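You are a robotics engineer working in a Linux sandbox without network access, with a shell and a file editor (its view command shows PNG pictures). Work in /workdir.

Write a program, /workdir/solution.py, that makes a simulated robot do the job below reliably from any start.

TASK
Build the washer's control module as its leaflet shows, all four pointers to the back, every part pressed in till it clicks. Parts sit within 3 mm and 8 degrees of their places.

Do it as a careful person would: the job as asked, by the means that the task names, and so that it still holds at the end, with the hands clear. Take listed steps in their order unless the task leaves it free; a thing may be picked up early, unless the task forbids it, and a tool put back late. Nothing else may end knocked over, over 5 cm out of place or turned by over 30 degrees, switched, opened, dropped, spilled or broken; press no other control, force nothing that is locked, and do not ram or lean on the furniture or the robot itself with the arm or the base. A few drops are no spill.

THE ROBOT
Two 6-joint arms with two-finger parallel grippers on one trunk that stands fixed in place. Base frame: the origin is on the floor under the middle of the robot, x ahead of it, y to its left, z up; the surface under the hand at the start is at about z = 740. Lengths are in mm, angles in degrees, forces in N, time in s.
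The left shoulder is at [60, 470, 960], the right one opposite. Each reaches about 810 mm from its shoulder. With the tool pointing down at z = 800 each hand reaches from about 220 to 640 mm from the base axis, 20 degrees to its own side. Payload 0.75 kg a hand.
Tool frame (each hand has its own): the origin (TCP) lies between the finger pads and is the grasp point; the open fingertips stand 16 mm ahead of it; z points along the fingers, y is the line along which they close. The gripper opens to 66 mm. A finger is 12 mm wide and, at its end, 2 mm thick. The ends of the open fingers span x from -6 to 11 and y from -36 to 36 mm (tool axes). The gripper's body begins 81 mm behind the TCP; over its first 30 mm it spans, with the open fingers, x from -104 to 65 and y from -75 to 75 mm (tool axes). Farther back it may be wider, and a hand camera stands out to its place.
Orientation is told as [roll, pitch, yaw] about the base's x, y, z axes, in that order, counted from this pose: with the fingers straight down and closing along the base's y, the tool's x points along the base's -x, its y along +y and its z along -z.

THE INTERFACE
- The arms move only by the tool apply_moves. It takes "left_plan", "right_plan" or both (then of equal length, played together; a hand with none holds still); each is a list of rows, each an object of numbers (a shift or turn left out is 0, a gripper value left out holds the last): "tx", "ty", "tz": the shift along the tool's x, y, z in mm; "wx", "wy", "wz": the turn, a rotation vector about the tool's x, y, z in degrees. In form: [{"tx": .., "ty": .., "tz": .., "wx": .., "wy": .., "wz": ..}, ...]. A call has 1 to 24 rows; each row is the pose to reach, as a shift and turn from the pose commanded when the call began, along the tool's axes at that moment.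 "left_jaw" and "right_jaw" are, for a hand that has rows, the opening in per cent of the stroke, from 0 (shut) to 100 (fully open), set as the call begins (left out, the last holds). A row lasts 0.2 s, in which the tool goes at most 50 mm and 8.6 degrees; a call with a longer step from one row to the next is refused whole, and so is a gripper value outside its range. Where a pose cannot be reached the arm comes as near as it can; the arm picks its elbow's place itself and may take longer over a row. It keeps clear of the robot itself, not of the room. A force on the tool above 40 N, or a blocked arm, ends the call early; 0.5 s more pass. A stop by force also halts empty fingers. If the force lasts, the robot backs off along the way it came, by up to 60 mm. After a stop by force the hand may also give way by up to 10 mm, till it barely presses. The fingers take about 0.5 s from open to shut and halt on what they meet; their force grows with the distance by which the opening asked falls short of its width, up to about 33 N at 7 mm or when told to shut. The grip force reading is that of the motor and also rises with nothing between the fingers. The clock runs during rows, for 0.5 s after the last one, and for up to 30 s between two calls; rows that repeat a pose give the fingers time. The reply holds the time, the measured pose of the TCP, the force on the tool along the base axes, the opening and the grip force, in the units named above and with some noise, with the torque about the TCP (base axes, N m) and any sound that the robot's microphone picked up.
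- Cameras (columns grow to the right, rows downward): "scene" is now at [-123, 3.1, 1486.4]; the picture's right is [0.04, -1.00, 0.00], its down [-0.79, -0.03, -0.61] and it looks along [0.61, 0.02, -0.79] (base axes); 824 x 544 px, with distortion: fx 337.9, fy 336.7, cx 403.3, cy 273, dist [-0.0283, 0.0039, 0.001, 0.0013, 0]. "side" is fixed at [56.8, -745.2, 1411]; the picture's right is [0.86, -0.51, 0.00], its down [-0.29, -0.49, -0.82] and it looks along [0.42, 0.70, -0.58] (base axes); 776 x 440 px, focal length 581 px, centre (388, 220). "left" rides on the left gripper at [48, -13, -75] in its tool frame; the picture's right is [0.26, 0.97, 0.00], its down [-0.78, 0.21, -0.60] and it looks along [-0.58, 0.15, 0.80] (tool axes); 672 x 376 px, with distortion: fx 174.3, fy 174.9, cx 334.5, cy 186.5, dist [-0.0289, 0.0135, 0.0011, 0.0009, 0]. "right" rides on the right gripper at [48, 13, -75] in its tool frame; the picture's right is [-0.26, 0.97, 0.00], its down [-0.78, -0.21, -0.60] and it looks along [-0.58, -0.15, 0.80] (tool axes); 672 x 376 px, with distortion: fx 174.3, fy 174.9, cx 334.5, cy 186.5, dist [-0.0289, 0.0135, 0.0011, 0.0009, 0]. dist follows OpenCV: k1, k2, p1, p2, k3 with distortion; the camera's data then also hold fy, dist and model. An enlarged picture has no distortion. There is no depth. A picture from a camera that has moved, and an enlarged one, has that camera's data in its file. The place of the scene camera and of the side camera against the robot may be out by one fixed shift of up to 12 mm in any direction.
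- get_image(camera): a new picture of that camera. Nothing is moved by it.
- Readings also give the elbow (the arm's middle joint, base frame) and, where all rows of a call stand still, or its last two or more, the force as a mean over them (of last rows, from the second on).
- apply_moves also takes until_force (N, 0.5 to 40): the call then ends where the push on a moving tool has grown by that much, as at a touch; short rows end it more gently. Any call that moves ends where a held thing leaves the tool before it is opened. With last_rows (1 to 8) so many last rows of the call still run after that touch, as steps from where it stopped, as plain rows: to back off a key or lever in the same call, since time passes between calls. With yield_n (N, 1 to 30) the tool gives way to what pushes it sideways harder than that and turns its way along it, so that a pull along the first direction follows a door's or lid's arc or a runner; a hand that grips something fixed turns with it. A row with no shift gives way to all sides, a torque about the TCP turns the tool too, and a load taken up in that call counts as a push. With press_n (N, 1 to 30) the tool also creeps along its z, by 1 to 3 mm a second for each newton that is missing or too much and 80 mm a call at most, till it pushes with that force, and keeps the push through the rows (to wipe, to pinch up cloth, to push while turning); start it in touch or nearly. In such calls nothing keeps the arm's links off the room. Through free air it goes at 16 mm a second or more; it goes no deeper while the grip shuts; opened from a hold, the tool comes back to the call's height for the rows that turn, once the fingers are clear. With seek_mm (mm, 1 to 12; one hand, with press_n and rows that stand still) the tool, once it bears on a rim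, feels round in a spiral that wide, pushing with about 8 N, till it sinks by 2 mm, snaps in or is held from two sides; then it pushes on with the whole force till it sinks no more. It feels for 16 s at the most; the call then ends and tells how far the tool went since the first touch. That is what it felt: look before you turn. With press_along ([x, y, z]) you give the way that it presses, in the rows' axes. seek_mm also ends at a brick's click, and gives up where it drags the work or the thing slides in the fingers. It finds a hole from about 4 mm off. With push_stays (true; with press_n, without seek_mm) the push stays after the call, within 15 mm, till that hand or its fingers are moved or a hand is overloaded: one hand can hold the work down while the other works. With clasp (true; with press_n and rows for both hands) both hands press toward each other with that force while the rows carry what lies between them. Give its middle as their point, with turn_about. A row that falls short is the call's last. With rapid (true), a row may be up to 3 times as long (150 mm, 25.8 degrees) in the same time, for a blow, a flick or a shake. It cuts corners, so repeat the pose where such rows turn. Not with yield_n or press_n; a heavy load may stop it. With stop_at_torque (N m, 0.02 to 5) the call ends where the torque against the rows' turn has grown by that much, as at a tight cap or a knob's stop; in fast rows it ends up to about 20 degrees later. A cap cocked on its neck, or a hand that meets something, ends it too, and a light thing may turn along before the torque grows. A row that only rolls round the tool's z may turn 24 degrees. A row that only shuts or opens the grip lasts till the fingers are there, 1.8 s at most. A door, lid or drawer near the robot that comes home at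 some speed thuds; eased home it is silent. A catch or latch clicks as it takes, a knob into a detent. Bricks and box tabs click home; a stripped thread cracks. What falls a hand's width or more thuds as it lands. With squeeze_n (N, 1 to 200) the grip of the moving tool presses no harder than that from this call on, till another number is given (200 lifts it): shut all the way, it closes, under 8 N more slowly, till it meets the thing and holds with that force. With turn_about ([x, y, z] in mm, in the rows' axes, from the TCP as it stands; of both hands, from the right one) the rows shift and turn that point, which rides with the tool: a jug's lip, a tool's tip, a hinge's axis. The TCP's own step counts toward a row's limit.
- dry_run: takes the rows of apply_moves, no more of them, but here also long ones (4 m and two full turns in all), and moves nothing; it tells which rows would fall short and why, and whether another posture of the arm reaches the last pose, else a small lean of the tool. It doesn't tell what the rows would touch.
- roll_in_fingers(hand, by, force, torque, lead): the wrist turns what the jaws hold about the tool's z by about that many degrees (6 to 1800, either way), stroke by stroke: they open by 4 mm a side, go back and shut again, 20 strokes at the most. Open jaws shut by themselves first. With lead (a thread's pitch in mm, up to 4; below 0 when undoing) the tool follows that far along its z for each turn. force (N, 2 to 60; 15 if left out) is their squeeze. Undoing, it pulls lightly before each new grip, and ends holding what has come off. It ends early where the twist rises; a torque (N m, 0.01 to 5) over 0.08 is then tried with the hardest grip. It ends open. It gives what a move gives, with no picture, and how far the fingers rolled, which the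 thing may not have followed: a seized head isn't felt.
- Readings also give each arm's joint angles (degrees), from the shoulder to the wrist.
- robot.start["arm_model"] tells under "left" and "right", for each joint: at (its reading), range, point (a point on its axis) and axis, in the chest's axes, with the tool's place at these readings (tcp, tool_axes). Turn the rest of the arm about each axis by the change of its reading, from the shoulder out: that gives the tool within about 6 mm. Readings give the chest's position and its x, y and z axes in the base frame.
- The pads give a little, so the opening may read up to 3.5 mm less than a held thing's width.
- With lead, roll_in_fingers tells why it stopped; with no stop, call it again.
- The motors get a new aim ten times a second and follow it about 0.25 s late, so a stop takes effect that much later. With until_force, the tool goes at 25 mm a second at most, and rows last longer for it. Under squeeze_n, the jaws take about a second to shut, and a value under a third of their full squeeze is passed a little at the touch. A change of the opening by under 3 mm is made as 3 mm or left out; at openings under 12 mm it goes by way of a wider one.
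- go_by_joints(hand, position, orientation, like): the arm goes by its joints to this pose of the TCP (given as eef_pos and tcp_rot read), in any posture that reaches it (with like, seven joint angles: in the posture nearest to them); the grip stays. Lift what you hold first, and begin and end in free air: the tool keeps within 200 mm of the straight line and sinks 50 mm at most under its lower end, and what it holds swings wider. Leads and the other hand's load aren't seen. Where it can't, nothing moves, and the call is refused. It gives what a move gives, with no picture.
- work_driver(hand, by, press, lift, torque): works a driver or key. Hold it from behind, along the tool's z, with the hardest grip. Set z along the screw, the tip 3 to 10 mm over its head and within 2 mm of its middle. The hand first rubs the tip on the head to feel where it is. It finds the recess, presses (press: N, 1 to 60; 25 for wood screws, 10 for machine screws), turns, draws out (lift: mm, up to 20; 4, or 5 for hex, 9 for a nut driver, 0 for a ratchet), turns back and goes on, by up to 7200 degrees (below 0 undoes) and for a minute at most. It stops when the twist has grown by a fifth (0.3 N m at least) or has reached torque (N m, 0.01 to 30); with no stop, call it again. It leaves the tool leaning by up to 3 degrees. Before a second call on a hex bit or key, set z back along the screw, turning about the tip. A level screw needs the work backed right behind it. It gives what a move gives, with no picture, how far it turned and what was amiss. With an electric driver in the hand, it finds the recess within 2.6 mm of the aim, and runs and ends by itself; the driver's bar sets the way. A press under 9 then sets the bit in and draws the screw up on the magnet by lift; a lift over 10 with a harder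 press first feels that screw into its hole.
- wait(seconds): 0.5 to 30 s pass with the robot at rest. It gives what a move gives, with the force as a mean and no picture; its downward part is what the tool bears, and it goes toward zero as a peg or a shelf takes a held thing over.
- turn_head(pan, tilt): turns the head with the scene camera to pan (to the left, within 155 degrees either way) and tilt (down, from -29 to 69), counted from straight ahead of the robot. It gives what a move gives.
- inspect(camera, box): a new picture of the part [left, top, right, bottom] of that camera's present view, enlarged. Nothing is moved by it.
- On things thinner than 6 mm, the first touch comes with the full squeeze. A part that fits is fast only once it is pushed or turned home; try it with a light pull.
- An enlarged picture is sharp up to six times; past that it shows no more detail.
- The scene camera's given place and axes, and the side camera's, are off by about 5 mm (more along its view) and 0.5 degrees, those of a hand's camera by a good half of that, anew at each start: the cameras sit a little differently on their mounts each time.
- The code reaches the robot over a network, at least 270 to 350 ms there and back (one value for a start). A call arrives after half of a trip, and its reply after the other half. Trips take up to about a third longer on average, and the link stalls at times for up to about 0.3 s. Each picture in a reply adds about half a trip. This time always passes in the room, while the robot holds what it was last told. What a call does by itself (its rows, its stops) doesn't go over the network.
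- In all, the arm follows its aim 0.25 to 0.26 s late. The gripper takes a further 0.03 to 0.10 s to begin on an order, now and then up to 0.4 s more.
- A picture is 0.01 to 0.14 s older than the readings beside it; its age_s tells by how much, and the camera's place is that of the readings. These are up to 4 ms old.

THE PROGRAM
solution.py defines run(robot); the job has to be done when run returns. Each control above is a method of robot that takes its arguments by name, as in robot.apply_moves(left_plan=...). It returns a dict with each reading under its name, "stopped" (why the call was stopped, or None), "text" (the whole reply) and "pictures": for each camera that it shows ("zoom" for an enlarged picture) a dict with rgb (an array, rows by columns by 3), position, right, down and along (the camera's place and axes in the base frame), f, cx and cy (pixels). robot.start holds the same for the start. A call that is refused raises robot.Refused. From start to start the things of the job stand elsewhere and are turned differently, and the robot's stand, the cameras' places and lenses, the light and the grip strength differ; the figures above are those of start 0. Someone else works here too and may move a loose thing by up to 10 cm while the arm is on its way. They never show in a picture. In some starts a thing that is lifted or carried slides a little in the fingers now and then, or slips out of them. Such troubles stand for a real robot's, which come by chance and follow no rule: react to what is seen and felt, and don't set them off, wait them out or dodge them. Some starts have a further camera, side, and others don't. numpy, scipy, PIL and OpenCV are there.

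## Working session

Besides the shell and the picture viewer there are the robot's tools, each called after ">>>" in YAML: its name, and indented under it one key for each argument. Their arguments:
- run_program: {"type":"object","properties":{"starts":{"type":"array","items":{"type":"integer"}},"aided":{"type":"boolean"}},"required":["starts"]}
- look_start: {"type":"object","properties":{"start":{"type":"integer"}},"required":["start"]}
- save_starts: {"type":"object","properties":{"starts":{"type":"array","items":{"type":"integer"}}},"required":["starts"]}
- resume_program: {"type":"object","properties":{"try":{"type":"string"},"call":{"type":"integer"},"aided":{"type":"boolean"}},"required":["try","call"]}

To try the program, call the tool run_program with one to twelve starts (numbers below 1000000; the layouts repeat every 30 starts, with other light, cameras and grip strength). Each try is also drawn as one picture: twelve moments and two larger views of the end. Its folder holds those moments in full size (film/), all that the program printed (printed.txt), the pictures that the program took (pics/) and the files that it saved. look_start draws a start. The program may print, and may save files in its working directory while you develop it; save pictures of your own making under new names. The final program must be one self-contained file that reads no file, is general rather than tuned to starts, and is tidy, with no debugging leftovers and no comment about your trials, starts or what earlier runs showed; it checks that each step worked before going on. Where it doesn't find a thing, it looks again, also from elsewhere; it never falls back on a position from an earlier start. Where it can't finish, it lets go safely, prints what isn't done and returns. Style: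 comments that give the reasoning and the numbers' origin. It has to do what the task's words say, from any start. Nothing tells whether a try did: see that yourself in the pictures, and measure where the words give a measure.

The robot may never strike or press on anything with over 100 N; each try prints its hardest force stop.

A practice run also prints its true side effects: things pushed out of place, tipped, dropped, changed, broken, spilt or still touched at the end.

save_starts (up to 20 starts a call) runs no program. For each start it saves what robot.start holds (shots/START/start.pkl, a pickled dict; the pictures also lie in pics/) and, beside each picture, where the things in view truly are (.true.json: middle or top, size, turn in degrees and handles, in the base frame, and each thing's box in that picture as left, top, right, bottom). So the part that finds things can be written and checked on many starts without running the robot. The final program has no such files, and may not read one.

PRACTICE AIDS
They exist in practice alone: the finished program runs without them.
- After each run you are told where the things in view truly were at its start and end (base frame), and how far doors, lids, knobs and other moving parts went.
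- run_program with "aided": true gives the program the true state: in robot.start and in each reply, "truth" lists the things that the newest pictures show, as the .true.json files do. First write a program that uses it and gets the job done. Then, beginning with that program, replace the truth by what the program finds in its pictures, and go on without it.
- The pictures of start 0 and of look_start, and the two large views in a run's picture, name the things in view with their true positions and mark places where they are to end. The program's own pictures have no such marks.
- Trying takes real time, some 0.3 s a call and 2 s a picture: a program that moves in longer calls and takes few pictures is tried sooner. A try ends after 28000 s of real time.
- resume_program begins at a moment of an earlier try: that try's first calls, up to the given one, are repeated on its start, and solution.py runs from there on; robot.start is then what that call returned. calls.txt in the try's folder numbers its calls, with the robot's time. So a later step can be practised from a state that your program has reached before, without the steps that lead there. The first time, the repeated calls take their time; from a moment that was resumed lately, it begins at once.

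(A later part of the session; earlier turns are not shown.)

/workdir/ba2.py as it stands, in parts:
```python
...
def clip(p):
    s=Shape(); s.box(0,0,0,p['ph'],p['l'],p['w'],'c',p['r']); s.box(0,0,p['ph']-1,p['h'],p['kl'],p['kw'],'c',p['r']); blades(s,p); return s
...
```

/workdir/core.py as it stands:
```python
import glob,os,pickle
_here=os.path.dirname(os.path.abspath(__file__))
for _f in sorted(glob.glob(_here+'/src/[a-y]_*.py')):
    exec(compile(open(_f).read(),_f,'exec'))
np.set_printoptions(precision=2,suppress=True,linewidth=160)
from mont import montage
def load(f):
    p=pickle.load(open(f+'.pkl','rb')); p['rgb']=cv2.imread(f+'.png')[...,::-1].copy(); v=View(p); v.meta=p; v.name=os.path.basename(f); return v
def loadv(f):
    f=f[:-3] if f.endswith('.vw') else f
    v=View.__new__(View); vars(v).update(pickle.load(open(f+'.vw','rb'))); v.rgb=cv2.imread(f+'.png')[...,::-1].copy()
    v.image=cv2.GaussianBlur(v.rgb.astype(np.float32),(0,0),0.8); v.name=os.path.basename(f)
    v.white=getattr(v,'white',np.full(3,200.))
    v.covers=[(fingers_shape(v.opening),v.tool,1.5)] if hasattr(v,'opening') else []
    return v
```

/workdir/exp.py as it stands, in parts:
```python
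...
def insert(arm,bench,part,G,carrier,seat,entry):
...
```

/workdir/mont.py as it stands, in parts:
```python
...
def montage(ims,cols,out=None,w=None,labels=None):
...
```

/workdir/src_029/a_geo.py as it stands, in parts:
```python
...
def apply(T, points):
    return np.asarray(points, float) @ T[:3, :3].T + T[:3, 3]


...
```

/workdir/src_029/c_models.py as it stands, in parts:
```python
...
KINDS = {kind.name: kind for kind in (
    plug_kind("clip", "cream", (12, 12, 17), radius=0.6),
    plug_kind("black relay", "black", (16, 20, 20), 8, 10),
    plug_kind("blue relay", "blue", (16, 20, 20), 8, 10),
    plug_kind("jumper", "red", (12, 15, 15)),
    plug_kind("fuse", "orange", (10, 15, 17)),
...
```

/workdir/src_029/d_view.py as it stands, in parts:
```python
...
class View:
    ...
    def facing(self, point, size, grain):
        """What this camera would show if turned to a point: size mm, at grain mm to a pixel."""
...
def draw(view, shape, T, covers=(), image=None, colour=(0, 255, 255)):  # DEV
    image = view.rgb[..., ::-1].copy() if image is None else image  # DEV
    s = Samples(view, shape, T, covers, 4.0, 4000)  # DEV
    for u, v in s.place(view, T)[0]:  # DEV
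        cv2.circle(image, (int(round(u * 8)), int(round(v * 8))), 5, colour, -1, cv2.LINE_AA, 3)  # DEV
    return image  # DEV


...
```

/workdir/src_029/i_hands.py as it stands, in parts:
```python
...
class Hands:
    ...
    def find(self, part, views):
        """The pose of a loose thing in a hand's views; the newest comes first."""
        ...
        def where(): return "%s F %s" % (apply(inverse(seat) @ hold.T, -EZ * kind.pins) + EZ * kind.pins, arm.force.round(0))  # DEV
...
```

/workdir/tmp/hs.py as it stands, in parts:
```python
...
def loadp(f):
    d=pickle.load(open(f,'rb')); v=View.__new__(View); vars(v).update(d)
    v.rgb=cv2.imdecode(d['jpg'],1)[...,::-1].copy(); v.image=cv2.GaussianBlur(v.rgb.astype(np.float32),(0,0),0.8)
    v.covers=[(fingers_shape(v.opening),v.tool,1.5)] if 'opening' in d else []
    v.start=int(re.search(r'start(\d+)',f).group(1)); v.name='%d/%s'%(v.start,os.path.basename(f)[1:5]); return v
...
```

```bash
cd /workdir; cat > tmp/thr.py <<'EOF'
import re,glob,sys,numpy as np,collections
np.set_printoptions(precision=1,suppress=True,linewidth=200)
vec=lambda s:np.array([float(x) for x in s.split()])
A=[];P=[]
for f in [f for r in sys.argv[1:] for f in sorted(glob.glob('runs/%s_start*/log.txt'%r))]:
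    a=None;p=None;kind=None
    for n,l in enumerate(open(f)):
        m=re.match(r'\s*PLAN\[.*?\] held (.*?) (left|right) .*lean (\d+)>(\d+) close (.) tip \[(.*?)\] -> (\D*) \[',l)
        if m: kind=m.group(1); plan=m
        m=re.match(r'PLACE\[.*?\] (.*?) \(',l)
        if m: pk=m.group(1)
        m=re.match(r'\s*try \((.*?)\) \[(.*?)\].*top (.*)',l)
        if m: a=dict(f=f[5:-8],n=n+1,kind=kind,off=m.group(1),top=float(m.group(3)),pts=[],hold=None,end=None,click=False,lean=int(plan.group(4)),tip=vec(plan.group(6)),to=plan.group(7)); A.append(a); p=None
        if a and a['end'] is None:
            m=re.match(r'\s*(dip|push \S+ \S+) \[(.*?)\]',l)
            if m: a['pts'].append(vec(m.group(2)))
            if 'heard' in l and 'snap' in l: a['click']=True
            m=re.match(r'\s*hold( SLID)? (\S+) \[(.*?)\]',l)
            if m: a['hold']=(bool(m.group(1)),vec(m.group(3)),l[l.find('TRUTH'):].strip()[:46])
            m=re.match(r'\s*up \[(.*?)\] F \[(.*?)\]',l)
            if m: a['end']='up'; a['F']=vec(m.group(2))
            if 'pressed' in l: a['end']='in'
            if 'TROUBLE' in l: a['end']='trouble'
        if re.match(r'\s*punch (left|right)',l): p=dict(f=f[5:-8],n=n+1,kind=pk,pts=[],end=None,lean=l.split()[3],seat=''); P.append(p)
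        if p and p['end'] is None:
            m=re.match(r'\s*(touch|press (\S+) (\S+)) \[(.*?)\]',l)
            if m: p['pts'].append(vec(m.group(4))); p['last']=m.group(1)
            if 'in seat' in l: p['seat']=l.strip()[8:]
            m=re.match(r'\s*punched (\w+)',l)
            if m: p['end']=m.group(1)
if __name__=='__main__':
    A=[a for a in A if a['pts']]
    for a in A:
        pts=np.array(a['pts']); top=np.clip(pts[0,2],a['top'],a['top']+1.5); a['depth']=top-pts[-1,2]; a['drift']=np.linalg.norm(pts[:,:2]-pts[0,:2],axis=1).max()
    print(len(A),collections.Counter((a['end'],a['click']) for a in A))
    print('drift clicked',np.percentile([a['drift'] for a in A if a['click']],[50,90,97,100]),'in, no click',np.percentile([a['drift'] for a in A if a['end']=='in' and not a['click']],[50,90,97,100]))
    print('up depth',np.histogram([a['depth'] for a in A if a['end']=='up'],[-9,0,1,1.5,2,2.5,3.2,30]))
    for a in A:
        if a['end']=='up' and a['depth']>1.5 or a['drift']>3 or a['hold'] and a['hold'][0]: print(a['f'],a['n'],a['kind'][:8],a['to'][:4],a['lean'],a['tip'],a['end'],'C'*a['click'],'d %.1f dr %.1f'%(a['depth'],a['drift']),a['hold'] and (a['hold'][1] if a['hold'][0] else 'ok'),a['hold'] and a['hold'][2][10:])
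EOF
python tmp/thr.py 030 028 | cut -c1-190
```

```text
402 Counter({('in', True): 266, ('in', False): 97, ('up', False): 39})
drift clicked [1.2 3.6 4.7 6.6] in, no click [ 1.2  2.8  5.7 10.5]
up depth (array([ 4, 14,  0,  0,  1,  1,  4]), array([-9. ,  0. ,  1. ,  1.5,  2. ,  2.5,  3.2, 30. ]))
030_start11 538 black re main 53 [ 2.8 -0.2 12.6] up  d 5.0 dr 0.9 [ 0.1  9.8 10.1 90.2 -0.5  0.8] [ 0.1 -4.3  4.2] tilt 88/4 TRUTH err
030_start12 585 black re main 53 [ 3.1 -0.  13.5] in  d 8.6 dr 5.6 [-3.7  0.5  3.1  0.7 14.6 -0.5] [-0.5 -0.9  0.9] tilt 16/16 TRUTH er
030_start12 1153 knob knob 15 [-0.5  0.1  8.4] in C d 12.0 dr 4.0 None None
030_start12 1294 dial knob 45 [ 0.2  0.1 11. ] in C d 12.3 dr 3.7 None None
030_start14 974 knob knob 22 [-0.7  0.1  9.2] in C d 12.2 dr 5.1 None None
030_start15 159 main boa hous 5 [ 0.6 -0.  11.5] up  d 5.8 dr 2.6 None None
030_start15 408 blue rel main 45 [-1.9 -0.3 12.8] in  d 7.1 dr 0.9 [ 1.6  0.2  2.4  0.   1.9 -0.3] [ 0.7 -0.9 -0.7] tilt 4/4 TRUTH err 
030_start15 841 yellow k knob 45 [-0.3  0.   4.5] in C d 6.0 dr 3.2 None None
030_start15 1013 knob knob 15 [ 0.1 -0.2 13.4] in C d 11.7 dr 3.7 None None
030_start15 1098 dial knob 45 [ 0.3  0.9 10.2] in C d 13.3 dr 3.3 None None
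030_start16 570 black re main 53 [ 2.5 -0.1 12.8] in  d 7.5 dr 1.5 [-4.1  0.1  0.8  0.3  6.3  0.5] [-0.3 -0.  -0.3] tilt 8/9 TRUTH err 
030_start16 831 fuse main 44 [-0.4  3.   9.9] in  d 4.3 dr 1.7 [ 0.1 -0.1  0.2 14.3  0.9 -1.1] [-0.7 -1.3  0.5] tilt 2/18 TRUTH err
030_start16 1073 knob knob 0 [-0.7 -0.3 10. ] in C d 12.0 dr 4.9 None None
030_start16 1150 knob knob 15 [-0.4  0.6 12.7] in C d 12.3 dr 3.0 None None
030_start17 135 main boa hous 5 [-0.4  0.  10.6] in C d 9.8 dr 3.0 None None
030_start17 725 fuse tray 65 [ 1.8  0.1 10.1] in  d 7.0 dr 0.8 [-7.7  0.4  1.3  0.6 48.5 -1.4] [ 4.9 -1.3  0.2] tilt 61/11 TRUTH er
030_start17 996 knob knob 0 [-0.3  0.2  9.7] in C d 12.7 dr 3.3 None None
030_start2 258 knob boa hous 30 [-1.1 16.   7.1] in C d 9.2 dr 3.7 None None
030_start2 1048 knob knob 23 [-0.3 -0.2  8.6] in C d 11.2 dr 3.5 None None
030_start2 1160 knob knob 15 [ 0.  -0.1  9.5] in C d 12.3 dr 3.8 None None
030_start2 1226 dial knob 30 [ 1.   0.9 10.4] in C d 12.4 dr 3.6 None None
030_start4 179 main boa hous 10 [-3.7  0.2  9.9] up  d 2.4 dr 0.6 None None
030_start4 198 main boa hous 10 [-3.7  0.2  9.9] in C d 10.1 dr 4.2 None None
030_start4 427 blue rel main 46 [ 1.  -0.  14.4] in  d 5.8 dr 1.8 [ 0.5 -0.3  1.1 -0.5  7.3 -0.6] [-0.2  0.6  0.3] tilt 11/10 TRUTH er
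030_start4 1136 knob knob 7 [ 0.8  0.9 10.3] in C d 11.6 dr 3.3 None None
030_start4 1177 dial knob 15 [-0.5 -1.2  9.5] in C d 12.6 dr 3.7 None None
030_start8 519 blue rel main 52 [ 3.7 -0.5 18.5] in  d 11.1 dr 10.5 [-7.2 -0.1  6.2  0.7 28.9  1.6] [ 0.1 -0.3  0.3] tilt 29/29 TRUTH er
030_start8 787 black re main 51 [ 1.8 -0.  12.7] up  d 5.8 dr 2.1 [ -1.9 -10.    9.5 -89.7  -1.4  -2.7] [1.7 4.  3.1] tilt 92/7 TRUTH err [-
030_start8 1021 black re main 53 [ 3.9 -0.3 15.6] in  d 8.2 dr 6.6 [-6.6  0.1  4.2  0.8 18.2  0.9] [ 7.5 -2.7 -0.6] tilt 19/18 TRUTH er
030_start9 176 knob boa hous 10 [ 2.  15.8  4.4] in C d 10.0 dr 3.7 None None
030_start9 288 clip hous 44 [ 0.2 -0.2 10.7] in C d 7.4 dr 3.4 None None
030_start9 495 black re main 52 [ 4.2  0.1 13.1] up  d 3.0 dr 0.7 None None
030_start9 958 knob knob 0 [-0.2 -0.4  9.3] in C d 12.0 dr 4.8 None None
030_start9 1003 knob knob 9 [ 0.2  0.1 13.6] in C d 12.4 dr 4.6 None None
030_start9 1084 dial knob 15 [-0.1 -0.5  9.3] in C d 12.2 dr 4.7 None None
028_start0 1203 knob knob 0 [-0.1 -0.2  9.8] in C d 13.2 dr 3.7 None None
028_start0 1249 knob knob 15 [-0.1 -0.6 13.1] in C d 12.5 dr 3.1 None None
028_start0 1330 dial knob 15 [ 0.1  0.1 14.1] in C d 11.7 dr 3.7 None None
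028_start1 530 blue rel main 46 [-0.3  0.2 14.3] in  d 6.6 dr 4.9 ok [-2.9  0.3  0.3] tilt 1/12
028_start1 659 black re main 45 [ 2.6 -0.2 16.9] in  d 8.7 dr 2.3 [-0.9  0.4  0.2  0.1  1.4  0.2] [ 0.  -0.5 -2.5] tilt 2/10 TRUTH err
028_start1 1199 knob knob 30 [ 0.1  0.2 11.9] in C d 13.2 dr 3.8 None None
028_start1 1268 dial knob 30 [ 0.   0.1 10.5] in C d 12.5 dr 3.0 None None
028_start10 1663 knob knob 0 [ 0.6 -0.3  9.7] in C d 13.1 dr 4.2 None None
028_start10 1754 knob knob 22 [-0.2 -0.2 10.1] in C d 12.1 dr 3.7 None None
028_start13 211 knob boa hous 30 [-14.  -15.9   5.4] in C d 9.1 dr 3.2 None None
028_start13 604 black re main 45 [ 1.5 -0.1 12.6] in  d 7.1 dr 3.6 [ 0.4  0.7  0.   0.  -0.4  0.3] [-0.3 -1.  -2.1] tilt 2/13 TRUTH err
028_start13 743 jumper tray 29 [-3.4  0.7  8.6] in  d 9.5 dr 3.9 ok [ 1.   0.4 -5.6] tilt 2/63
028_start13 1483 dial knob 45 [-1.5 -1.   9. ] in C d 19.3 dr 6.6 None None
028_start18 557 black re main 45 [ 3.3 -0.2 12.9] in  d 6.6 dr 2.4 [ 0.   0.6  0.7  0.2 -0.1  0.2] [-0.9 -0.6 -1.5] tilt 1/7 TRUTH err 
028_start18 659 black re main 45 [ 2.9 -0.  16.2] in  d 7.1 dr 3.4 ok [-1.2 -0.3 -0.8] tilt 4/10
028_start18 774 fuse tray 45 [ 0.5  0.  11.8] in  d 9.2 dr 0.7 [ 0.4  0.  -0.3  0.   0.7  0.1] [ 1.3 -0.3 -0.8] tilt 1/2 TRUTH err 
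028_start18 1180 knob knob 0 [-0.   0.   9.9] in C d 12.3 dr 3.7 None None
028_start18 1298 dial knob 7 [0.3 0.3 8.7] in C d 12.0 dr 3.4 None None
028_start19 1102 knob knob 23 [ 0.8 -0.1  9.7] in C d 12.6 dr 5.0 None None
028_start19 1148 knob knob 37 [ 0.3 -1.3 13. ] in C d 12.9 dr 4.3 None None
028_start19 1237 dial knob 46 [ 0.2  0.4 10.7] in C d 12.3 dr 4.7 None None
028_start3 1180 knob knob 0 [-0.2  0.1 10.2] in C d 12.5 dr 3.5 None None
028_start3 1313 dial knob 0 [-0.1 -0.1  9.1] in C d 13.5 dr 5.1 None None
028_start5 1270 knob knob 1 [1.  0.  8.7] in C d 12.6 dr 3.7 None None
028_start5 1391 knob knob 30 [-0.2 -0.8  9.3] up  d 8.2 dr 8.5 None None
028_start5 1410 knob knob 30 [-0.2 -0.8  9.3] in  d 19.4 dr 9.3 [-0.2  0.1  0.1  0.  -0.  -0.7] [-0.7  3.2 -1.6] tilt 3/38 yaw -5/2 
028_start5 2049 dial knob 30 [-0.9 -1.4 10.2] in C d 13.2 dr 4.1 None None
028_start6 644 black re main 53 [ 2.1 -0.2 16.4] in  d 7.3 dr 2.9 [-0.1  0.4  1.2  0.1 -0.6 -0. ] [-0.8 -0.7 -0.8] tilt 2/11 TRUTH err
028_start6 1169 knob knob 1 [-0.6  0.1 10.4] in C d 11.9 dr 3.4 None None
028_start7 272 knob boa hous 5 [ 1.8 16.   5. ] in C d 10.0 dr 4.8 None None
028_start7 701 jumper main 46 [-0.9 -0.   9.8] in  d 9.1 dr 2.0 [ 0.4 -0.   0.3 -0.  -0.5 -0. ] [ 1.  -0.  -9.1] tilt 1/178 TRUTH er
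028_start7 1177 knob knob 0 [-0.1 -0.2  9.9] in C d 11.9 dr 3.4 None None
```

```bash
cd /workdir; cat > tmp/thr2.py <<'EOF'
import sys; sys.path.insert(0,'tmp')
from thr import *
A=[a for a in A if a['pts'] and a['to']!='tray']
for k in sorted({a['kind'] for a in A}):
    B=[a for a in A if a['kind']==k]
    print(k,len(B),'click at push',np.bincount([len(a['pts'])-1 for a in B if a['click']],minlength=8),'no click',sum(a['end']=='in' and not a['click'] for a in B),'up',sum(a['end']=='up' for a in B),
      'median depth',np.array([np.median([a['pts'][0][2]-a['pts'][i][2] for a in B if len(a['pts'])>i and a['end']=='in'] or [0]) for i in range(1,8)]))
P=[p for p in P if p['pts']]
print(len(P),collections.Counter((p['end'],p['last']) for p in P))
for p in P:
    pts=np.array(p['pts']); p['drift']=np.linalg.norm(pts[:,:2]-pts[0,:2],axis=1).max()
print('punch drift ok',np.percentile([p['drift'] for p in P if p['end']=='True'],[50,90,97,100]),'touch z',np.percentile([p['pts'][0][2] for p in P if p['end']=='True'],[0,5,50,95,100]),'end z',np.percentile([p['pts'][-1][2] for p in P if p['end']=='True'],[0,5,50,95,100]))
for p in P:
    if p['end']!='True' or p['drift']>3.2: print(p['f'],p['n'],p['kind'],p['lean'],p['end'],p['last'],'dr %.1f'%p['drift'],p['pts'][0],p['pts'][-1],p['seat'][:4],p['seat'][p['seat'].find('TRUTH'):][10:50])
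EOF
python tmp/thr2.py 030 028 | cut -c1-190
```

```text
black relay 55 click at push [0 0 0 0 0 0 1 8] no click 27 up 19 median depth [0.6 1.6 2.3 2.6 3.1 4.6 6.7]
blue key 20 click at push [ 0  0  0 14  4  0  0  0] no click 0 up 2 median depth [0.8 2.6 6.3 6.7 0.  0.  0. ]
blue relay 43 click at push [ 0  0  0  0  0  0  3 17] no click 22 up 1 median depth [0.7 1.8 2.3 2.7 3.1 4.7 6.8]
clip 38 click at push [ 0  0  0  1  0  3 18 10] no click 6 up 0 median depth [0.6 2.  3.1 3.3 3.4 6.1 6.8]
dial 18 click at push [0 0 0 2 4 8 4 0] no click 0 up 0 median depth [ 1.1  7.6 10.8 11.3 11.9 12.7  0. ]
display 17 click at push [ 0  0  0  0  1  2 10  3] no click 1 up 0 median depth [0.5 1.9 3.  3.7 3.8 7.2 7.4]
fuse 28 click at push [0 0 1 6 0 4 4 0] no click 2 up 11 median depth [0.8 2.7 4.3 3.9 5.7 7.3 4. ]
green key 19 click at push [ 0  0  0 14  2  1  1  0] no click 0 up 1 median depth [0.8 2.4 6.2 4.8 3.7 7.3 0. ]
jumper 20 click at push [0 0 0 0 4 4 3 2] no click 7 up 0 median depth [0.5 1.5 2.7 3.8 4.  4.9 6.4]
knob 56 click at push [ 0  0  3 31  4  5  8  0] no click 2 up 3 median depth [ 2.4  9.7 11.4 10.8 11.3 12.6  8.2]
knob board 21 click at push [0 0 0 5 1 4 9 0] no click 2 up 0 median depth [3.3 6.7 7.4 7.6 7.7 9.  5.9]
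main board 22 click at push [0 0 0 2 2 8 8 0] no click 0 up 2 median depth [2.4 5.9 6.7 6.7 7.1 7.2 0. ]
yellow key 18 click at push [ 0  0  1 14  2  0  0  0] no click 1 up 0 median depth [0.6 2.3 6.  5.5 3.1 3.3 3.5]
84 Counter({('True', 'press 26 0'): 18, ('True', 'press 21 0'): 16, ('True', 'press 26 2'): 13, ('False', 'press 30 4'): 10, ('True', 'press 15 0'): 7, ('False', 'press 8 0'): 6, ('False', '
punch drift ok [1.3 3.1 3.7 4.1] touch z [-0.6 -0.1  2.1  3.3  5. ] end z [-2.8 -2.3 -0.5  0.5  1. ]
030_start12 598 black relay 0 True press 34 3 dr 4.1 [1.7 0.7 3.1] [ 5.7  1.7 -0.3] 0.80 [ 5.9  0.1 -1.1] tilt 1/16
030_start8 166 knob board 0 False press 30 4 dr 0.4 [-1.7 -0.3  5.3] [-1.2 -0.3  5.1] 0.92 
030_start8 193 knob board 0 False press 30 4 dr 0.5 [-1.4  0.1  4.6] [-1.1  0.4  4.5] 0.94 
030_start8 221 knob board 0 False press 34 3 dr 0.4 [-0.6 -0.2  4.8] [-0.4  0.1  4.7] 0.90 
030_start8 531 blue relay 8 False press 26 2 dr 9.6 [-0.2  2.1  2.7] [  0.8  11.6 -17.4] 0.82 [ 5.6 -0.  -3.5] tilt 1/29
030_start8 549 blue relay 8 False press 26 2 dr 10.7 [1.3 2.4 2.6] [ -7.    9.1 -20.7] 0.63 [5.  0.1 2.5] tilt 7/31
030_start8 570 blue relay 4 False press 8 0 dr 3.9 [ 0.7  0.5 -1.5] [ -1.9   3.4 -14.4] 0.73 [41.  -7.9  9.1] tilt 4/120
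030_start8 891 black relay 0 False press 30 4 dr 1.4 [-0.5  3.8  6.1] [-0.8  4.1  6.3] 0.86 [ 8.7 -4.   1.4] tilt 3/0
030_start8 927 black relay 0 False press 30 4 dr 1.7 [-2.3  2.2  7. ] [-2.8  3.5  6.3] 0.75 [ 9.3 -6.3 -1.3] tilt 2/0
030_start8 963 black relay 0 False press 30 4 dr 1.3 [-3.3  0.3  6.5] [-3.4  1.1  6.2] 0.65 [ 8.1 -7.4 -2.7] tilt 3/0
030_start8 1034 black relay 12 False press 30 4 dr 2.1 [0.7 0.5 4.6] [2.4 1.6 3.8] 0.76 [ 9.2 -2.8 -3.7] tilt 5/18
030_start8 1068 black relay 12 False press 30 4 dr 1.2 [1.9 1.1 2.6] [2.1 2.3 2.2] 0.86 [ 9.6 -3.9  4.7] tilt 5/12
030_start8 1100 black relay 12 False press 30 4 dr 0.6 [1.6 2.4 2.6] [1.8 3.  2.4] 0.80 [ 8.3 -3.1 -2.1] tilt 6/12
028_start0 935 yellow key 0 False press 8 0 dr 3.9 [-2.1 -1.5  0. ] [-4.6 -4.6 -8.1] 0.66 
028_start1 542 blue relay 0 True press 26 2 dr 3.7 [-1.7  1.3  3.2] [ 1.9  1.8 -0.5] 0.69 [ 1.9  0.1 -2.3] tilt 1/12
028_start10 694 blue relay 12 False press 30 4 dr 1.1 [-3.   0.3 -1.1] [-3.8 -0.6 -2.7] 0.86 [ 2.1 -0.3 -1.9] tilt 4/180
028_start10 721 blue relay 12 False press 30 4 dr 2.2 [-2.4  0.1  5.8] [-4.  -0.4  4.8] 0.86 [ 1.9  1.  -4.3] tilt 1/180
028_start13 617 black relay 0 True press 30 2 dr 3.3 [-4.6  1.5  3. ] [-1.3  1.7 -0.7] 0.79 [ 1.9 -0.2  4.3] tilt 9/13
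028_start18 671 black relay 8 True press 30 4 dr 3.4 [-4.9  0.1  2.4] [-2.3  2.1 -0.8] 0.85 [ 0.8 -0.2  3.6] tilt 8/10
028_start3 497 black relay 0 True press 26 2 dr 3.2 [-3.2  0.1  2.4] [-0.2  1.2 -1.4] 0.99 [ 0.2 -0.7  0.3] tilt 7/8
028_start3 770 jumper 0 False press 34 3 dr 0.6 [-2.8 -0.6 -0.9] [-3.2 -0.2 -2.2] 0.64 [ 3.6 -3.1 -5. ] tilt 4/180
028_start3 790 jumper 0 False press 34 3 dr 2.1 [-1.1  2.4  0.6] [-3.   3.2 -3. ] 0.73 [ 6.3 -2.5 -5.3] tilt 5/180
028_start3 810 jumper 0 False press 8 0 dr 2.6 [-4.7 -1.2  0.2] [-7.1 -0.  -5.8] 0.64 [ 3.2 -7.7 -5.8] tilt 6/180
028_start6 597 blue relay 8 True press 26 2 dr 4.1 [-3.8  0.1  3. ] [-1.3  1.7 -0.1] 0.93 [-0.1 -1.1  0.1] tilt 7/7
028_start6 657 black relay 0 False press 34 3 dr 1.4 [-6.5  1.7  2.9] [-5.7  2.8  1.1] 0.98 [-0.1 -1.   0.6] tilt 12/11
028_start7 709 jumper 4 False press 8 0 dr 5.8 [-0.3  3.7 -0.3] [ -4.2   8.  -11.6] 0.86 [ 1.7 -2.2 -3.6] tilt 8/180
028_start7 723 jumper 4 False press 8 0 dr 4.3 [ 0.4  1.6 -3.5] [ -2.5   4.9 -16.3] 0.73 [   1.2 -159.1   25.8] tilt 4/90
028_start7 740 jumper 4 False press 8 0 dr 3.6 [ 1.1  0.8 -4. ] [ -1.5   3.4 -14.2] 0.66 [   1.2 -160.7   30.4] tilt 3/90
```

```bash
cd /workdir; sed -n '1135,1610p' runs/030_start8/log.txt | grep -n "heard" | head; ls runs/030_start8 | grep -E "^s(09[3-9]|10[0-4])" | tr '\n' ' '; python - <<'EOF'
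import cv2,numpy as np,glob
ims=[]
for n in ('0752','0787'):
    im=cv2.imread(f'runs/030_start8/s{n}_survey.jpg'); h,w=im.shape[:2]; ims.append(cv2.resize(im[int(h*.12):int(h*.72),int(w*.3):int(w*.66)],(900,560)))
top=np.hstack(ims)
F=[sorted(glob.glob('runs/030_start8/s%s*'%p))[-1] for p in ('102[0-9]_seat','102[5-9]_find','104[0-7]_seat')]
print(F); bot=np.hstack([cv2.resize(cv2.imread(f),(600,336)) for f in F])
cv2.imwrite('tmp/o.png',np.vstack([top,bot]))
EOF
```

```text
s0930_hold.jpg s0936_locate.jpg s0936_seat.jpg s0961_survey.jpg s0963_locate.jpg s0963_seat.jpg s0985_survey.jpg s0987_locate.jpg s0987_seat.jpg s1012_survey.jpg s1014_locate.jpg s1014_seat.jpg s1024_survey.jpg s1026_find.jpg s1036_survey.jpg s1038_locate.jpg s1038_seat.jpg s1048_survey.jpg Traceback (most recent call last):
  File "<stdin>", line 6, in <module>
IndexError: list index out of range
```

```bash
cd /workdir; python - <<'EOF'
import cv2,numpy as np,glob
ims=[]
for n in ('0752','0787'):
    im=cv2.imread(f'runs/030_start8/s{n}_survey.jpg'); h,w=im.shape[:2]; ims.append(cv2.resize(im[int(h*.12):int(h*.72),int(w*.3):int(w*.66)],(900,560)))
top=np.hstack(ims)
bot=np.hstack([cv2.resize(cv2.imread('runs/030_start8/s%s.jpg'%f),(600,336)) for f in ('1014_seat','1026_find','1038_seat')])
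cv2.imwrite('tmp/o.png',np.vstack([top,bot]))
EOF
```

```text
(no output)
```

View /workdir/tmp/o.png

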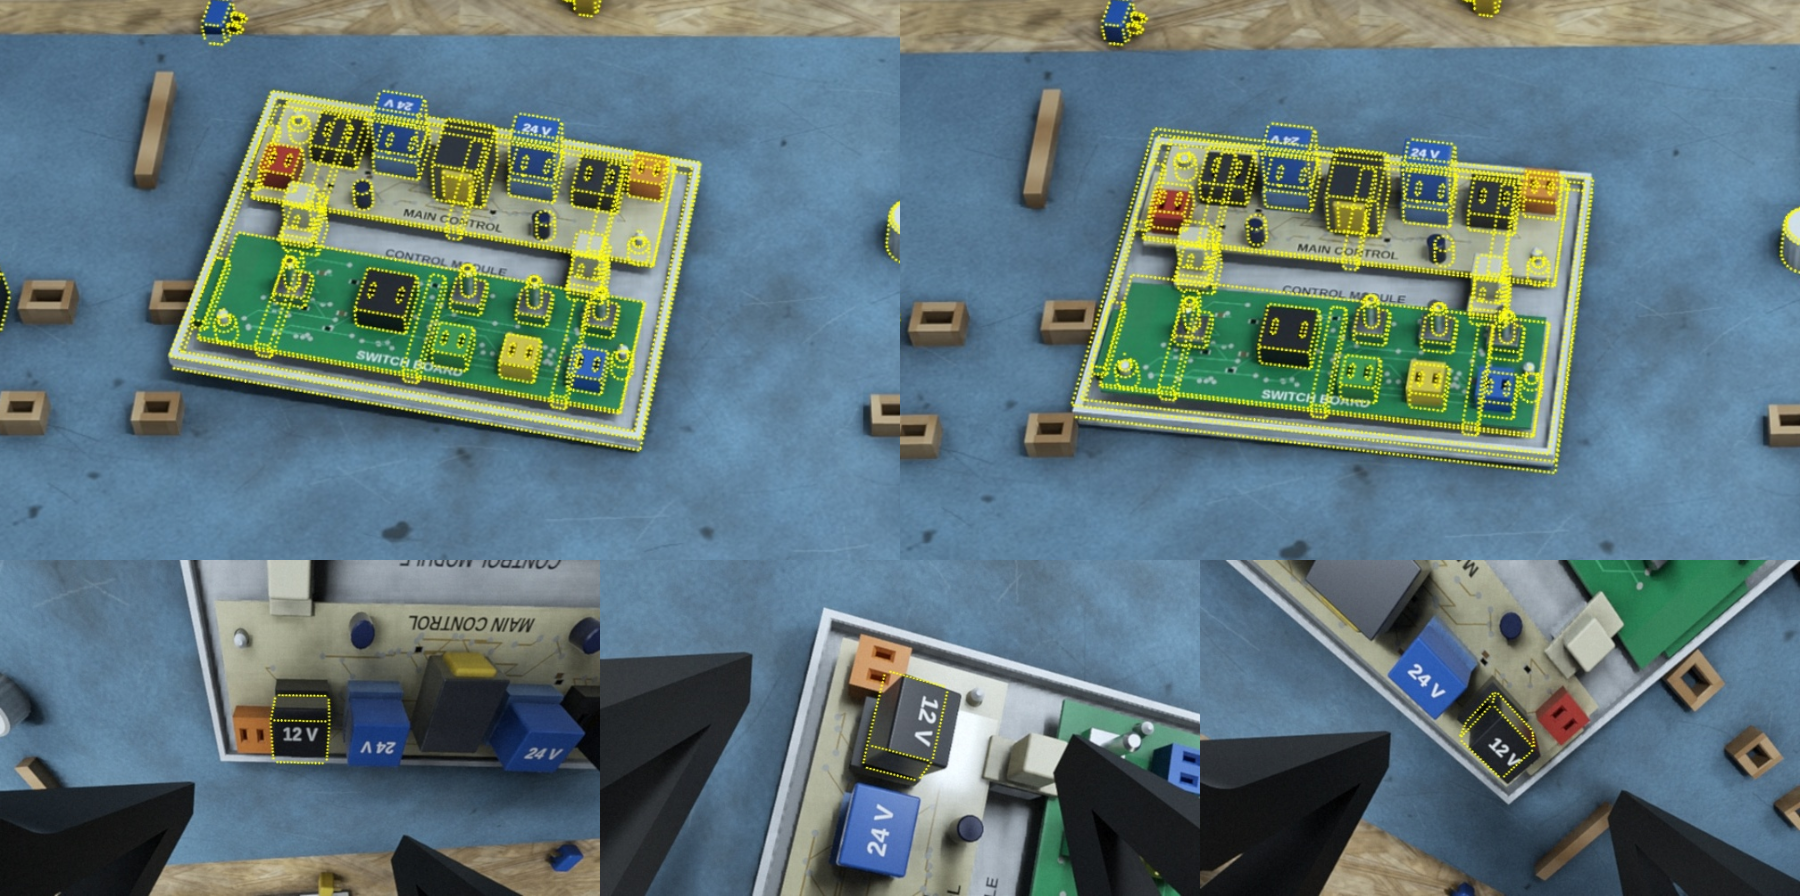

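```bash
cd /workdir; cat > tmp/thr3.py <<'EOF'
import sys; sys.path.insert(0,'tmp')
from thr import *
B=[a for a in A if len(a['pts'])>6 and 'relay' in a['kind'] and a['to']!='tray']
for a in B[::2]:
    p=np.array(a['pts']); print(a['f'][4:].replace('start',''),a['lean'],a['tip'][[0,2]],'C' if a['click'] else '-','depth',p[0,2]-p[2:,2],'drift',np.linalg.norm(p[4:,:2]-p[3,:2],axis=1),a['hold'] and re.findall(r'/(\d+)',a['hold'][2])[:1])
EOF
python tmp/thr3.py 030 028 | cut -c1-150; grep -n "try\|dip\|push\| up \|hold" runs/030_start16/log.txt | sed -n '/^8[0-9][0-9]:/p' | cut -c1-120 | head -40
```

```text
11 45 [ 0.6 12.6] - depth [2.  2.2 3.  3.5 4.1 4.4] drift [0.2 0.4 0.2 0.3] ['3']
11 45 [ 2.5 13.7] - depth [1.9 2.4 2.7 3.4 4.1 5.8] drift [0.2 0.1 0.1 0.8] ['3']
12 46 [-1.9 12.2] - depth [1.5 2.4 2.7 3.1 4.2 5.4] drift [0.  0.2 0.2 0.8] ['2']
12 53 [ 3.1 13.5] - depth [0.9 2.1 2.2 2.4 5.  7.5] drift [0.1 0.1 2.3 5. ] ['16']
14 45 [-0.  13.4] - depth [2.  2.6 2.8 3.3 4.3 6.3] drift [0.  0.3 0.1 1.3] ['2']
14 53 [ 1.1 13.3] - depth [1.8 2.8 2.9 3.9 4.7 6.2] drift [0.1 0.6 0.7 0.5] ['3']
15 45 [-1.9 12.8] - depth [1.8 2.4 2.4 3.3 3.8 4.3] drift [0.2 0.4 0.4 0.5] ['4']
15 45 [ 1.9 13.7] - depth [1.7 2.7 2.6 3.1 3.7 4.7] drift [0.2 0.2 0.4 0.7] ['3']
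16 45 [-0.4 13.2] C depth [2.  2.3 3.2 3.7 6.  7.7] drift [0.3 0.4 0.4 0.5] None
16 45 [ 2.1 12.6] C depth [1.3 1.8 2.  2.3 3.7 6.7] drift [0.4 0.4 0.5 1.3] None
17 45 [ 1. 12.] - depth [1.7 2.2 2.4 2.5 4.8 5.2] drift [0.2 0.2 0.6 0.9] ['5']
17 46 [ 2.5 13.6] - depth [1.5 2.5 2.7 3.  4.8 7. ] drift [0.1 0.1 0.3 0.9] ['4']
2 45 [ 0.7 14.2] C depth [2.6 3.4 4.  4.3 5.5 7.6] drift [0.1 0.1 0.3 0.7] None
2 45 [ 1.8 12.2] - depth [1.6 1.9 2.  2.3 3.5 4. ] drift [0.1 0.1 0.  0.7] ['4']
4 46 [ 1.  14.4] - depth [1.8 3.  3.4 3.7 4.1 4.6] drift [0.1 0.2 0.2 0.5] ['10']
4 46 [ 4.  13.8] C depth [1.4 2.3 2.4 3.5 5.5 7.8] drift [0.1 0.2 0.2 0.4] None
8 51 [-0.8 12.9] - depth [1.9 2.3 2.3 2.6 4.6 4.9] drift [0.1 0.2 1.5 1.9] ['5']
8 52 [ 1.1 13. ] C depth [1.2 2.1 2.3 2.9 4.7 6.7] drift [0.2 0.1 0.5 0.7] None
8 46 [ 2.  12.8] - depth [1.  1.1 1.1 1.1 1.5 1.7] drift [0.1 0.1 0.6 0.9] ['5']
9 46 [-0.9 13.1] C depth [1.9 2.7 2.8 3.1 5.7 7.1] drift [0.1 0.1 0.3 0.7] None
9 46 [ 3.  13.9] C depth [1.2 2.5 2.8 3.5 4.2 7.1] drift [0.  0.2 0.1 0.7] None
0 46 [ 0.3 13.5] C depth [0.9 1.9 2.3 2.9 4.9 7.3] drift [0.3 0.5 0.3 0.5] None
0 44 [ 2.9 12.1] C depth [1.6 2.  1.9 1.9 4.9 7.4] drift [0.3 0.2 0.9 1.1] None
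1 43 [-0.  12.1] - depth [2.  2.7 2.8 3.3 5.9 7.1] drift [0.1 0.2 1.5 2.3] ['7']
1 45 [ 1.8 12.2] C depth [1.5 2.3 2.8 3.1 5.4 7.5] drift [0.3 0.3 0.4 0.3] None
10 46 [-0.2 14.1] C depth [2.3 2.9 3.9 4.2 6.4 8.3] drift [0.2 0.2 0.1 0.1] None
10 44 [ 2.8 12.6] - depth [1.6 2.2 2.2 2.4 4.1 5.5] drift [0.1 0.3 1.  1.7] ['4']
13 45 [-0.5 12.2] C depth [2.4 3.5 3.7 3.8 5.3 8. ] drift [0.2 0.1 0.3 1.9] None
13 45 [ 1.5 12.6] - depth [1.6 1.9 2.7 2.9 4.4 6.4] drift [0.2 0.3 1.9 3.8] ['13']
18 46 [ 0.1 14.4] C depth [1.3 2.1 2.3 2.5 4.3 7.1] drift [0.1 0.2 1.1 1.8] None
18 45 [ 3.3 12.9] - depth [1.6 2.1 2.1 2.4 4.1 5.4] drift [0.1 0.3 1.1 2.5] ['7']
19 45 [ 2.3 15.5] - depth [1.6 1.9 2.  1.9 3.1 6.1] drift [0.1 0.2 0.2 0.3] ['4']
19 45 [ 2.2 13.3] - depth [0.5 2.  2.  2.1 3.6 5. ] drift [0.1 0.2 0.4 1.1] ['3']
3 45 [ 0.  13.5] C depth [2.2 3.  3.4 3.6 5.7 8. ] drift [0.1 0.3 0.5 1.1] None
3 45 [ 2.3 15.4] - depth [2.5 3.6 4.1 4.4 5.4 7.5] drift [0.2 0.2 0.6 1.7] ['8']
5 45 [-0.8 12.4] C depth [1.8 2.2 2.5 2.4 4.5 7.9] drift [0.1 0.1 0.4 1.1] None
5 45 [ 3.6 13.4] - depth [1.9 3.1 3.2 3.4 4.7 6.1] drift [0.  0.1 1.1 1.5] ['6']
6 52 [ 3.  13.2] - depth [1.4 1.7 1.9 3.3 4.  5. ] drift [0.4 0.6 0.4 0.5] ['7']
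6 45 [ 2.6 15.3] C depth [1.7 2.8 3.3 3.5 5.3 7.3] drift [0.2 0.3 0.7 0.5] None
7 45 [-0.1 13. ] - depth [1.7 2.  2.  2.1 3.4 6.8] drift [0.1 0.1 0.1 0.5] ['3']
7 45 [ 3.3 15. ] - depth [0.1 2.2 2.3 2.4 4.  4.5] drift [0.1 0.3 0.7 1.1] ['6']
803:    try (3.4, 0) [ 0.43 -3.24 10.65] F [-0. -0.  0.] top 8.5
804:      dip [ 1.37 -2.4   8.18] F [-4. -4.  5.]
805:      push 4 0 [ 1.26 -2.47  8.12] F [-2. -3.  6.]
806:      push 7 1.5 [ 1.28 -2.4   8.12] F [-1. -0.  8.]
808:      up [ 2.06 -2.06 12.77] F [ 2. -0. -1.]
817:    try (-3.4, 0) [-0.42  3.43 11.71] F [-3. -2. -0.] top 8.5
818:      dip [0.48 3.47 8.27] F [-4. -3.  6.]
819:      push 4 0 [0.42 3.41 8.23] F [-1. -2.  7.]
820:      push 7 1.5 [0.39 3.47 8.21] F [-4. -1. 10.]
822:      up [ 0.21  3.17 13.56] F [ 1.  2. -1.]
831:    try (0, 0) [-1.42 -0.56 11.67] F [ 6.  2. -1.] top 8.5
832:      dip [-0.55  0.1   7.86] F [-1. -1.  4.]
833:      push 4 0 [-0.7   0.09  7.64] F [ 0. -2.  5.]
834:      push 7 1.5 [-1.88  0.7   5.98] F [-0. -0.  6.]
835:      push 11 2 [-2.15  0.23  5.13] F [-0.  1. 10.]
836:      push 15 0 [-2.15  0.26  4.98] F [-3. -1. 15.]
837:      push 18 0 [-2.28  0.04  4.88] F [ 0. -2. 18.]
838:      push 18 2 [-2.19  0.34  4.46] F [-2. -2. 16.]
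839:      push 18 3 [-2.09  0.43  4.2 ] F [-1. -0. 16.]
840:    hold SLID 0.77 [ 0.1 -0.1  0.2 14.3  0.9 -1.1] w 15 lead 0 open 8.7 TRUTH err [-0.7 -1.3  0.5] tilt 2/18 TRUTH e
883:    hold 0.98 [-0.  -0.1  0.1 -0.1 -0.2 -0.1] w 44 lead -11 open 16.8 TRUTH err [ 0.6 -0.9 -0.5] tilt 90/90 
886:    hold 0.93 [-0.1 -0.1  0.1 -0.  -0.2 -0.1] w 37 lead -11 open 16.8 TRUTH err [1.1 0.3 0.1] tilt 0/0 
896:    try (0, 0) [-0.02  1.34 10.33] F [ 0. -2. -2.] top 7.0
897:      dip [0.53 0.12 6.38] F [-1.  3.  3.]
898:      push 4 0 [0.5  0.21 6.01] F [0. 0. 6.]
899:      push 7 1.5 [-0.47  0.14  4.46] F [1. 1. 8.]
```

```bash
cd /workdir; sed -n '700,802p;840,872p' runs/030_start16/log.txt | grep "PLAN\|try\|hold\|find\|locate\|in seat\|press\|touch\|punch" | cut -c1-170; cat > tmp/thr4.py <<'EOF'
import sys; sys.path.insert(0,'tmp')
from thr import *
for s1,s2,k in ((1.3,.45,.35),(1.5,.6,.35),(1.5,.7,.3)):
    out=collections.Counter()
    for a in A:
        p=np.array(a['pts'])
        if len(p)<3: continue
        d=np.diff(p,axis=0); lat=np.linalg.norm(d[:,:2],axis=1); slack=np.where(np.arange(len(d))<2,s1,s2)
        hit=np.flatnonzero(lat>slack+k*(-d[:,2]).clip(0))
        if len(hit) and hit[0]<len(d)-1: out[(a['kind'][-5:],'C' if a['click'] else a['end'])]+=1
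    print(s1,s2,k,dict(out))
EOF
python tmp/thr4.py 030 028
```

```text
    hold SLID 0.90 [ 0.2  0.  -0.3 14.4  0.7 -1.1] w 13 lead 11 open 8.7 TRUTH err [-0.3 -1.9  0.6] tilt 0/17 TRUTH err [ 0.  -3.2  0.7] tilt 14/17
    locate main board 0.91 [-0.78 -0.41 -0.17  0.06  0.03 -0.19]
    try (0, 0) [-1.08 -0.21  9.67] F [ 3.  2. -1.] top 7.0
    hold SLID 0.90 [ 0.2  0.  -0.3 14.3  0.7 -1.2] w 15 lead 10 open 8.7 TRUTH err [-0.4 -0.9  1.3] tilt 0/17 TRUTH err [-0.1 -2.1  1.4] tilt 14/17
    locate main board 0.91 [ 0.2   1.01  0.13  0.1  -0.08  0.06]
    try (0, 0) [-0.99 -0.78 12.69] F [ 3.  1. -0.] top 8.5
    try (1.8, 0) [-1.41 -1.63 11.84] F [ 1. -2. -1.] top 8.5
    try (-1.8, 0) [-1.28  1.28 11.53] F [ 0. -0. -1.] top 8.5
    hold SLID 0.87 [ 0.2  0.1 -0.2 14.4  0.8 -1.1] w 14 lead 10 open 8.7 TRUTH err [ 0.2 -1.4  0.6] tilt 0/17 TRUTH err [ 0.5 -2.6  0.7] tilt 14/17
    locate main board 0.91 [ 0.56  0.9   0.39  0.11 -0.1   0.43]
    try (0, 0) [-0.58 -0.3  11.88] F [ 0.  1. -0.] top 8.5
    try (0, 1.3) [ 0.52  0.   11.4 ] F [-0.  0. -2.] top 8.5
    try (0, -1.3) [-2.34 -0.09 12.08] F [1. 0. 1.] top 8.5
    hold SLID 0.90 [ 0.2 -0.  -0.2 14.3  0.9 -1.2] w 9 lead 15 open 8.7 TRUTH err [-0.8 -0.5  0.7] tilt 0/16 TRUTH err [-0.6 -1.8  0.8] tilt 14/16
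    locate main board 0.92 [-0.17 -0.01  0.33  0.08 -0.11  0.05]
    hold SLID 0.77 [ 0.1 -0.1  0.2 14.3  0.9 -1.1] w 15 lead 0 open 8.7 TRUTH err [-0.7 -1.3  0.5] tilt 2/18 TRUTH err [-0.5 -2.5  0.1] tilt 16/18
    pressed False [-2.11  0.46  5.09 -1.5  -0.21 -1.01]
    punch right lean 0 price 0.0
    locate main board 0.89 [ 0.34  3.45  0.21  0.15 -0.34  1.18]
    in seat 0.74 [-0.31  1.42  5.98  0.49 -4.24  2.24] TRUTH err [-0.2  0.7  2.3] tilt 4/10
      touch [ 0.12 -1.08  4.93] [-5. -5.  6.]
      press 8 0 [-0.07 -0.35  4.43] [-1. -1.  9.]
      press 15 0 [-0.17 -0.24  2.93] [-3. -2. 12.]
      press 21 0 [-1.23 -0.15 -0.74] [ 8.  8. 15.]
    punched True
  PLAN[779 1615s] pick green key left 6.7 at [-204.   72.    6.] lean 37>52 close Y tip [ 3.  -0.   5.5] -> knob board [-157.   22.   25.]
    find 0.95 [-0.08 -0.26 -0.2  -0.1  -0.09  1.6 ] TRUTH err [ 0.8 -0.8  0.3] tilt 90/90
1.3 0.45 0.35 {('fuse', 'in'): 1, ('relay', 'in'): 14, ('knob', 'C'): 3, ('board', 'C'): 5, ('n key', 'C'): 2, ('clip', 'in'): 1, ('dial', 'C'): 1, ('relay', 'C'): 1, ('knob', 'up'): 1, ('knob', 'in'): 1, ('umper', 'in'): 1}
1.5 0.6 0.35 {('fuse', 'in'): 1, ('relay', 'in'): 12, ('board', 'C'): 2, ('n key', 'C'): 1, ('clip', 'in'): 1, ('dial', 'C'): 1, ('knob', 'up'): 1, ('knob', 'in'): 1}
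1.5 0.7 0.3 {('fuse', 'in'): 1, ('relay', 'in'): 12, ('knob', 'C'): 3, ('board', 'C'): 3, ('n key', 'C'): 1, ('clip', 'in'): 1, ('dial', 'C'): 1, ('knob', 'up'): 1, ('knob', 'in'): 1}
```

```bash
cd /workdir; sed -n '672,700p' runs/030_start16/log.txt | grep "PLAN\|try\|hold\|find\|shot" | cut -c1-170; cat tmp/hv.py | head -30
```

```text
    try (0, 0) [-0.05  1.1  10.4 ] F [-1.  1. -2.] top 7.0
    hold 0.98 [ 0.4  0.2  0.   0.  -0.3  0.1] w 35 lead -11 open 13.4 TRUTH err [ 0.4 -0.3 -1.7] tilt 1/2 
  PLAN[623 1336s] pick fuse right 5.8 at [-114.  150.   18.] lean 30>30 close X tip [ 0.   0.  10.5] -> main board [-57. -42.  26.]
    find 0.82 [ 1.04  0.38  0.06  1.23  0.75 -0.69] TRUTH err [-0.6 -0.3  0.2] tilt 1/0
      shot 629
    find 0.80 [-0.04  0.39  0.31  0.21  0.42  0.04] TRUTH err [-0.7 -1.5  1.2] tilt 2/0
      shot 632
    hold SLID 0.85 [ 0.3  0.1 -0.2 14.5  0.6 -1.1] w 4 lead 7 open 8.7 TRUTH err [-0.4 -0.2  2.4] tilt 17/1 TRUTH err [-0.1 -1.3  2.9] tilt 2/1
      shot 637
  PLAN[637 1372s] held fuse right 0.8 at [-116.  148.   19.] lean 42>44 close X tip [-0.4  3.   9.9] -> main board [-57. -42.  26.]
    hold SLID 0.90 [ 0.2  0.  -0.3 14.4  0.7 -1.1] w 13 lead 11 open 8.7 TRUTH err [-0.3 -1.9  0.6] tilt 0/17 TRUTH err [ 0.  -3.2  0.7] tilt 14/17
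import sys; sys.path.insert(0,'/workdir/tmp')
from hs import *
R={r['name']:r for r in pickle.load(open('tmp/hs.pkl','rb'))}
crops=[];labels=[]
for n in sys.argv[1:]:
    r=R[n]; v=loadp(r['f']); k=KINDS[v.kind]
    big=v.facing(apply(v.expected,k.middle),42,0.105); big.rgb=cv2.convertScaleAbs(big.rgb,alpha=1.3)
    im=draw(big,k.shape,v.expected,v.covers); im=draw(big,k.shape,r['T'],v.covers,im,(255,0,255))
    crops.append(im); labels.append(n+' '+v.kind)
montage(crops,5,'tmp/o.png',400,labels)
```

```bash
cd /workdir; python - <<'EOF'
import sys; sys.path.insert(0,'/workdir/tmp')
from hs import *
crops=[];labels=[]
F=sorted(glob.glob('runs/030_start16/v06[3-4]*_hold.pkl'))[:2]+sorted(glob.glob('runs/030_start17/v06*_hold.pkl'))[:0]
for f in F:
    v=loadp(f); k=KINDS[v.kind]
    big=v.facing(apply(v.expected,k.middle),36,0.08); big.rgb=cv2.convertScaleAbs(big.rgb,alpha=1.3)
    crops.append(big.rgb[...,::-1].copy()); labels.append('')
    im=draw(big,k.shape,v.expected,v.covers); im=draw(big,k.shape,v.found,v.covers,im,(255,0,255))
    crops.append(im); labels.append(f[-14:])
montage(crops,4,'tmp/o.png',450,labels)
EOF
```

```text
(no output)
```

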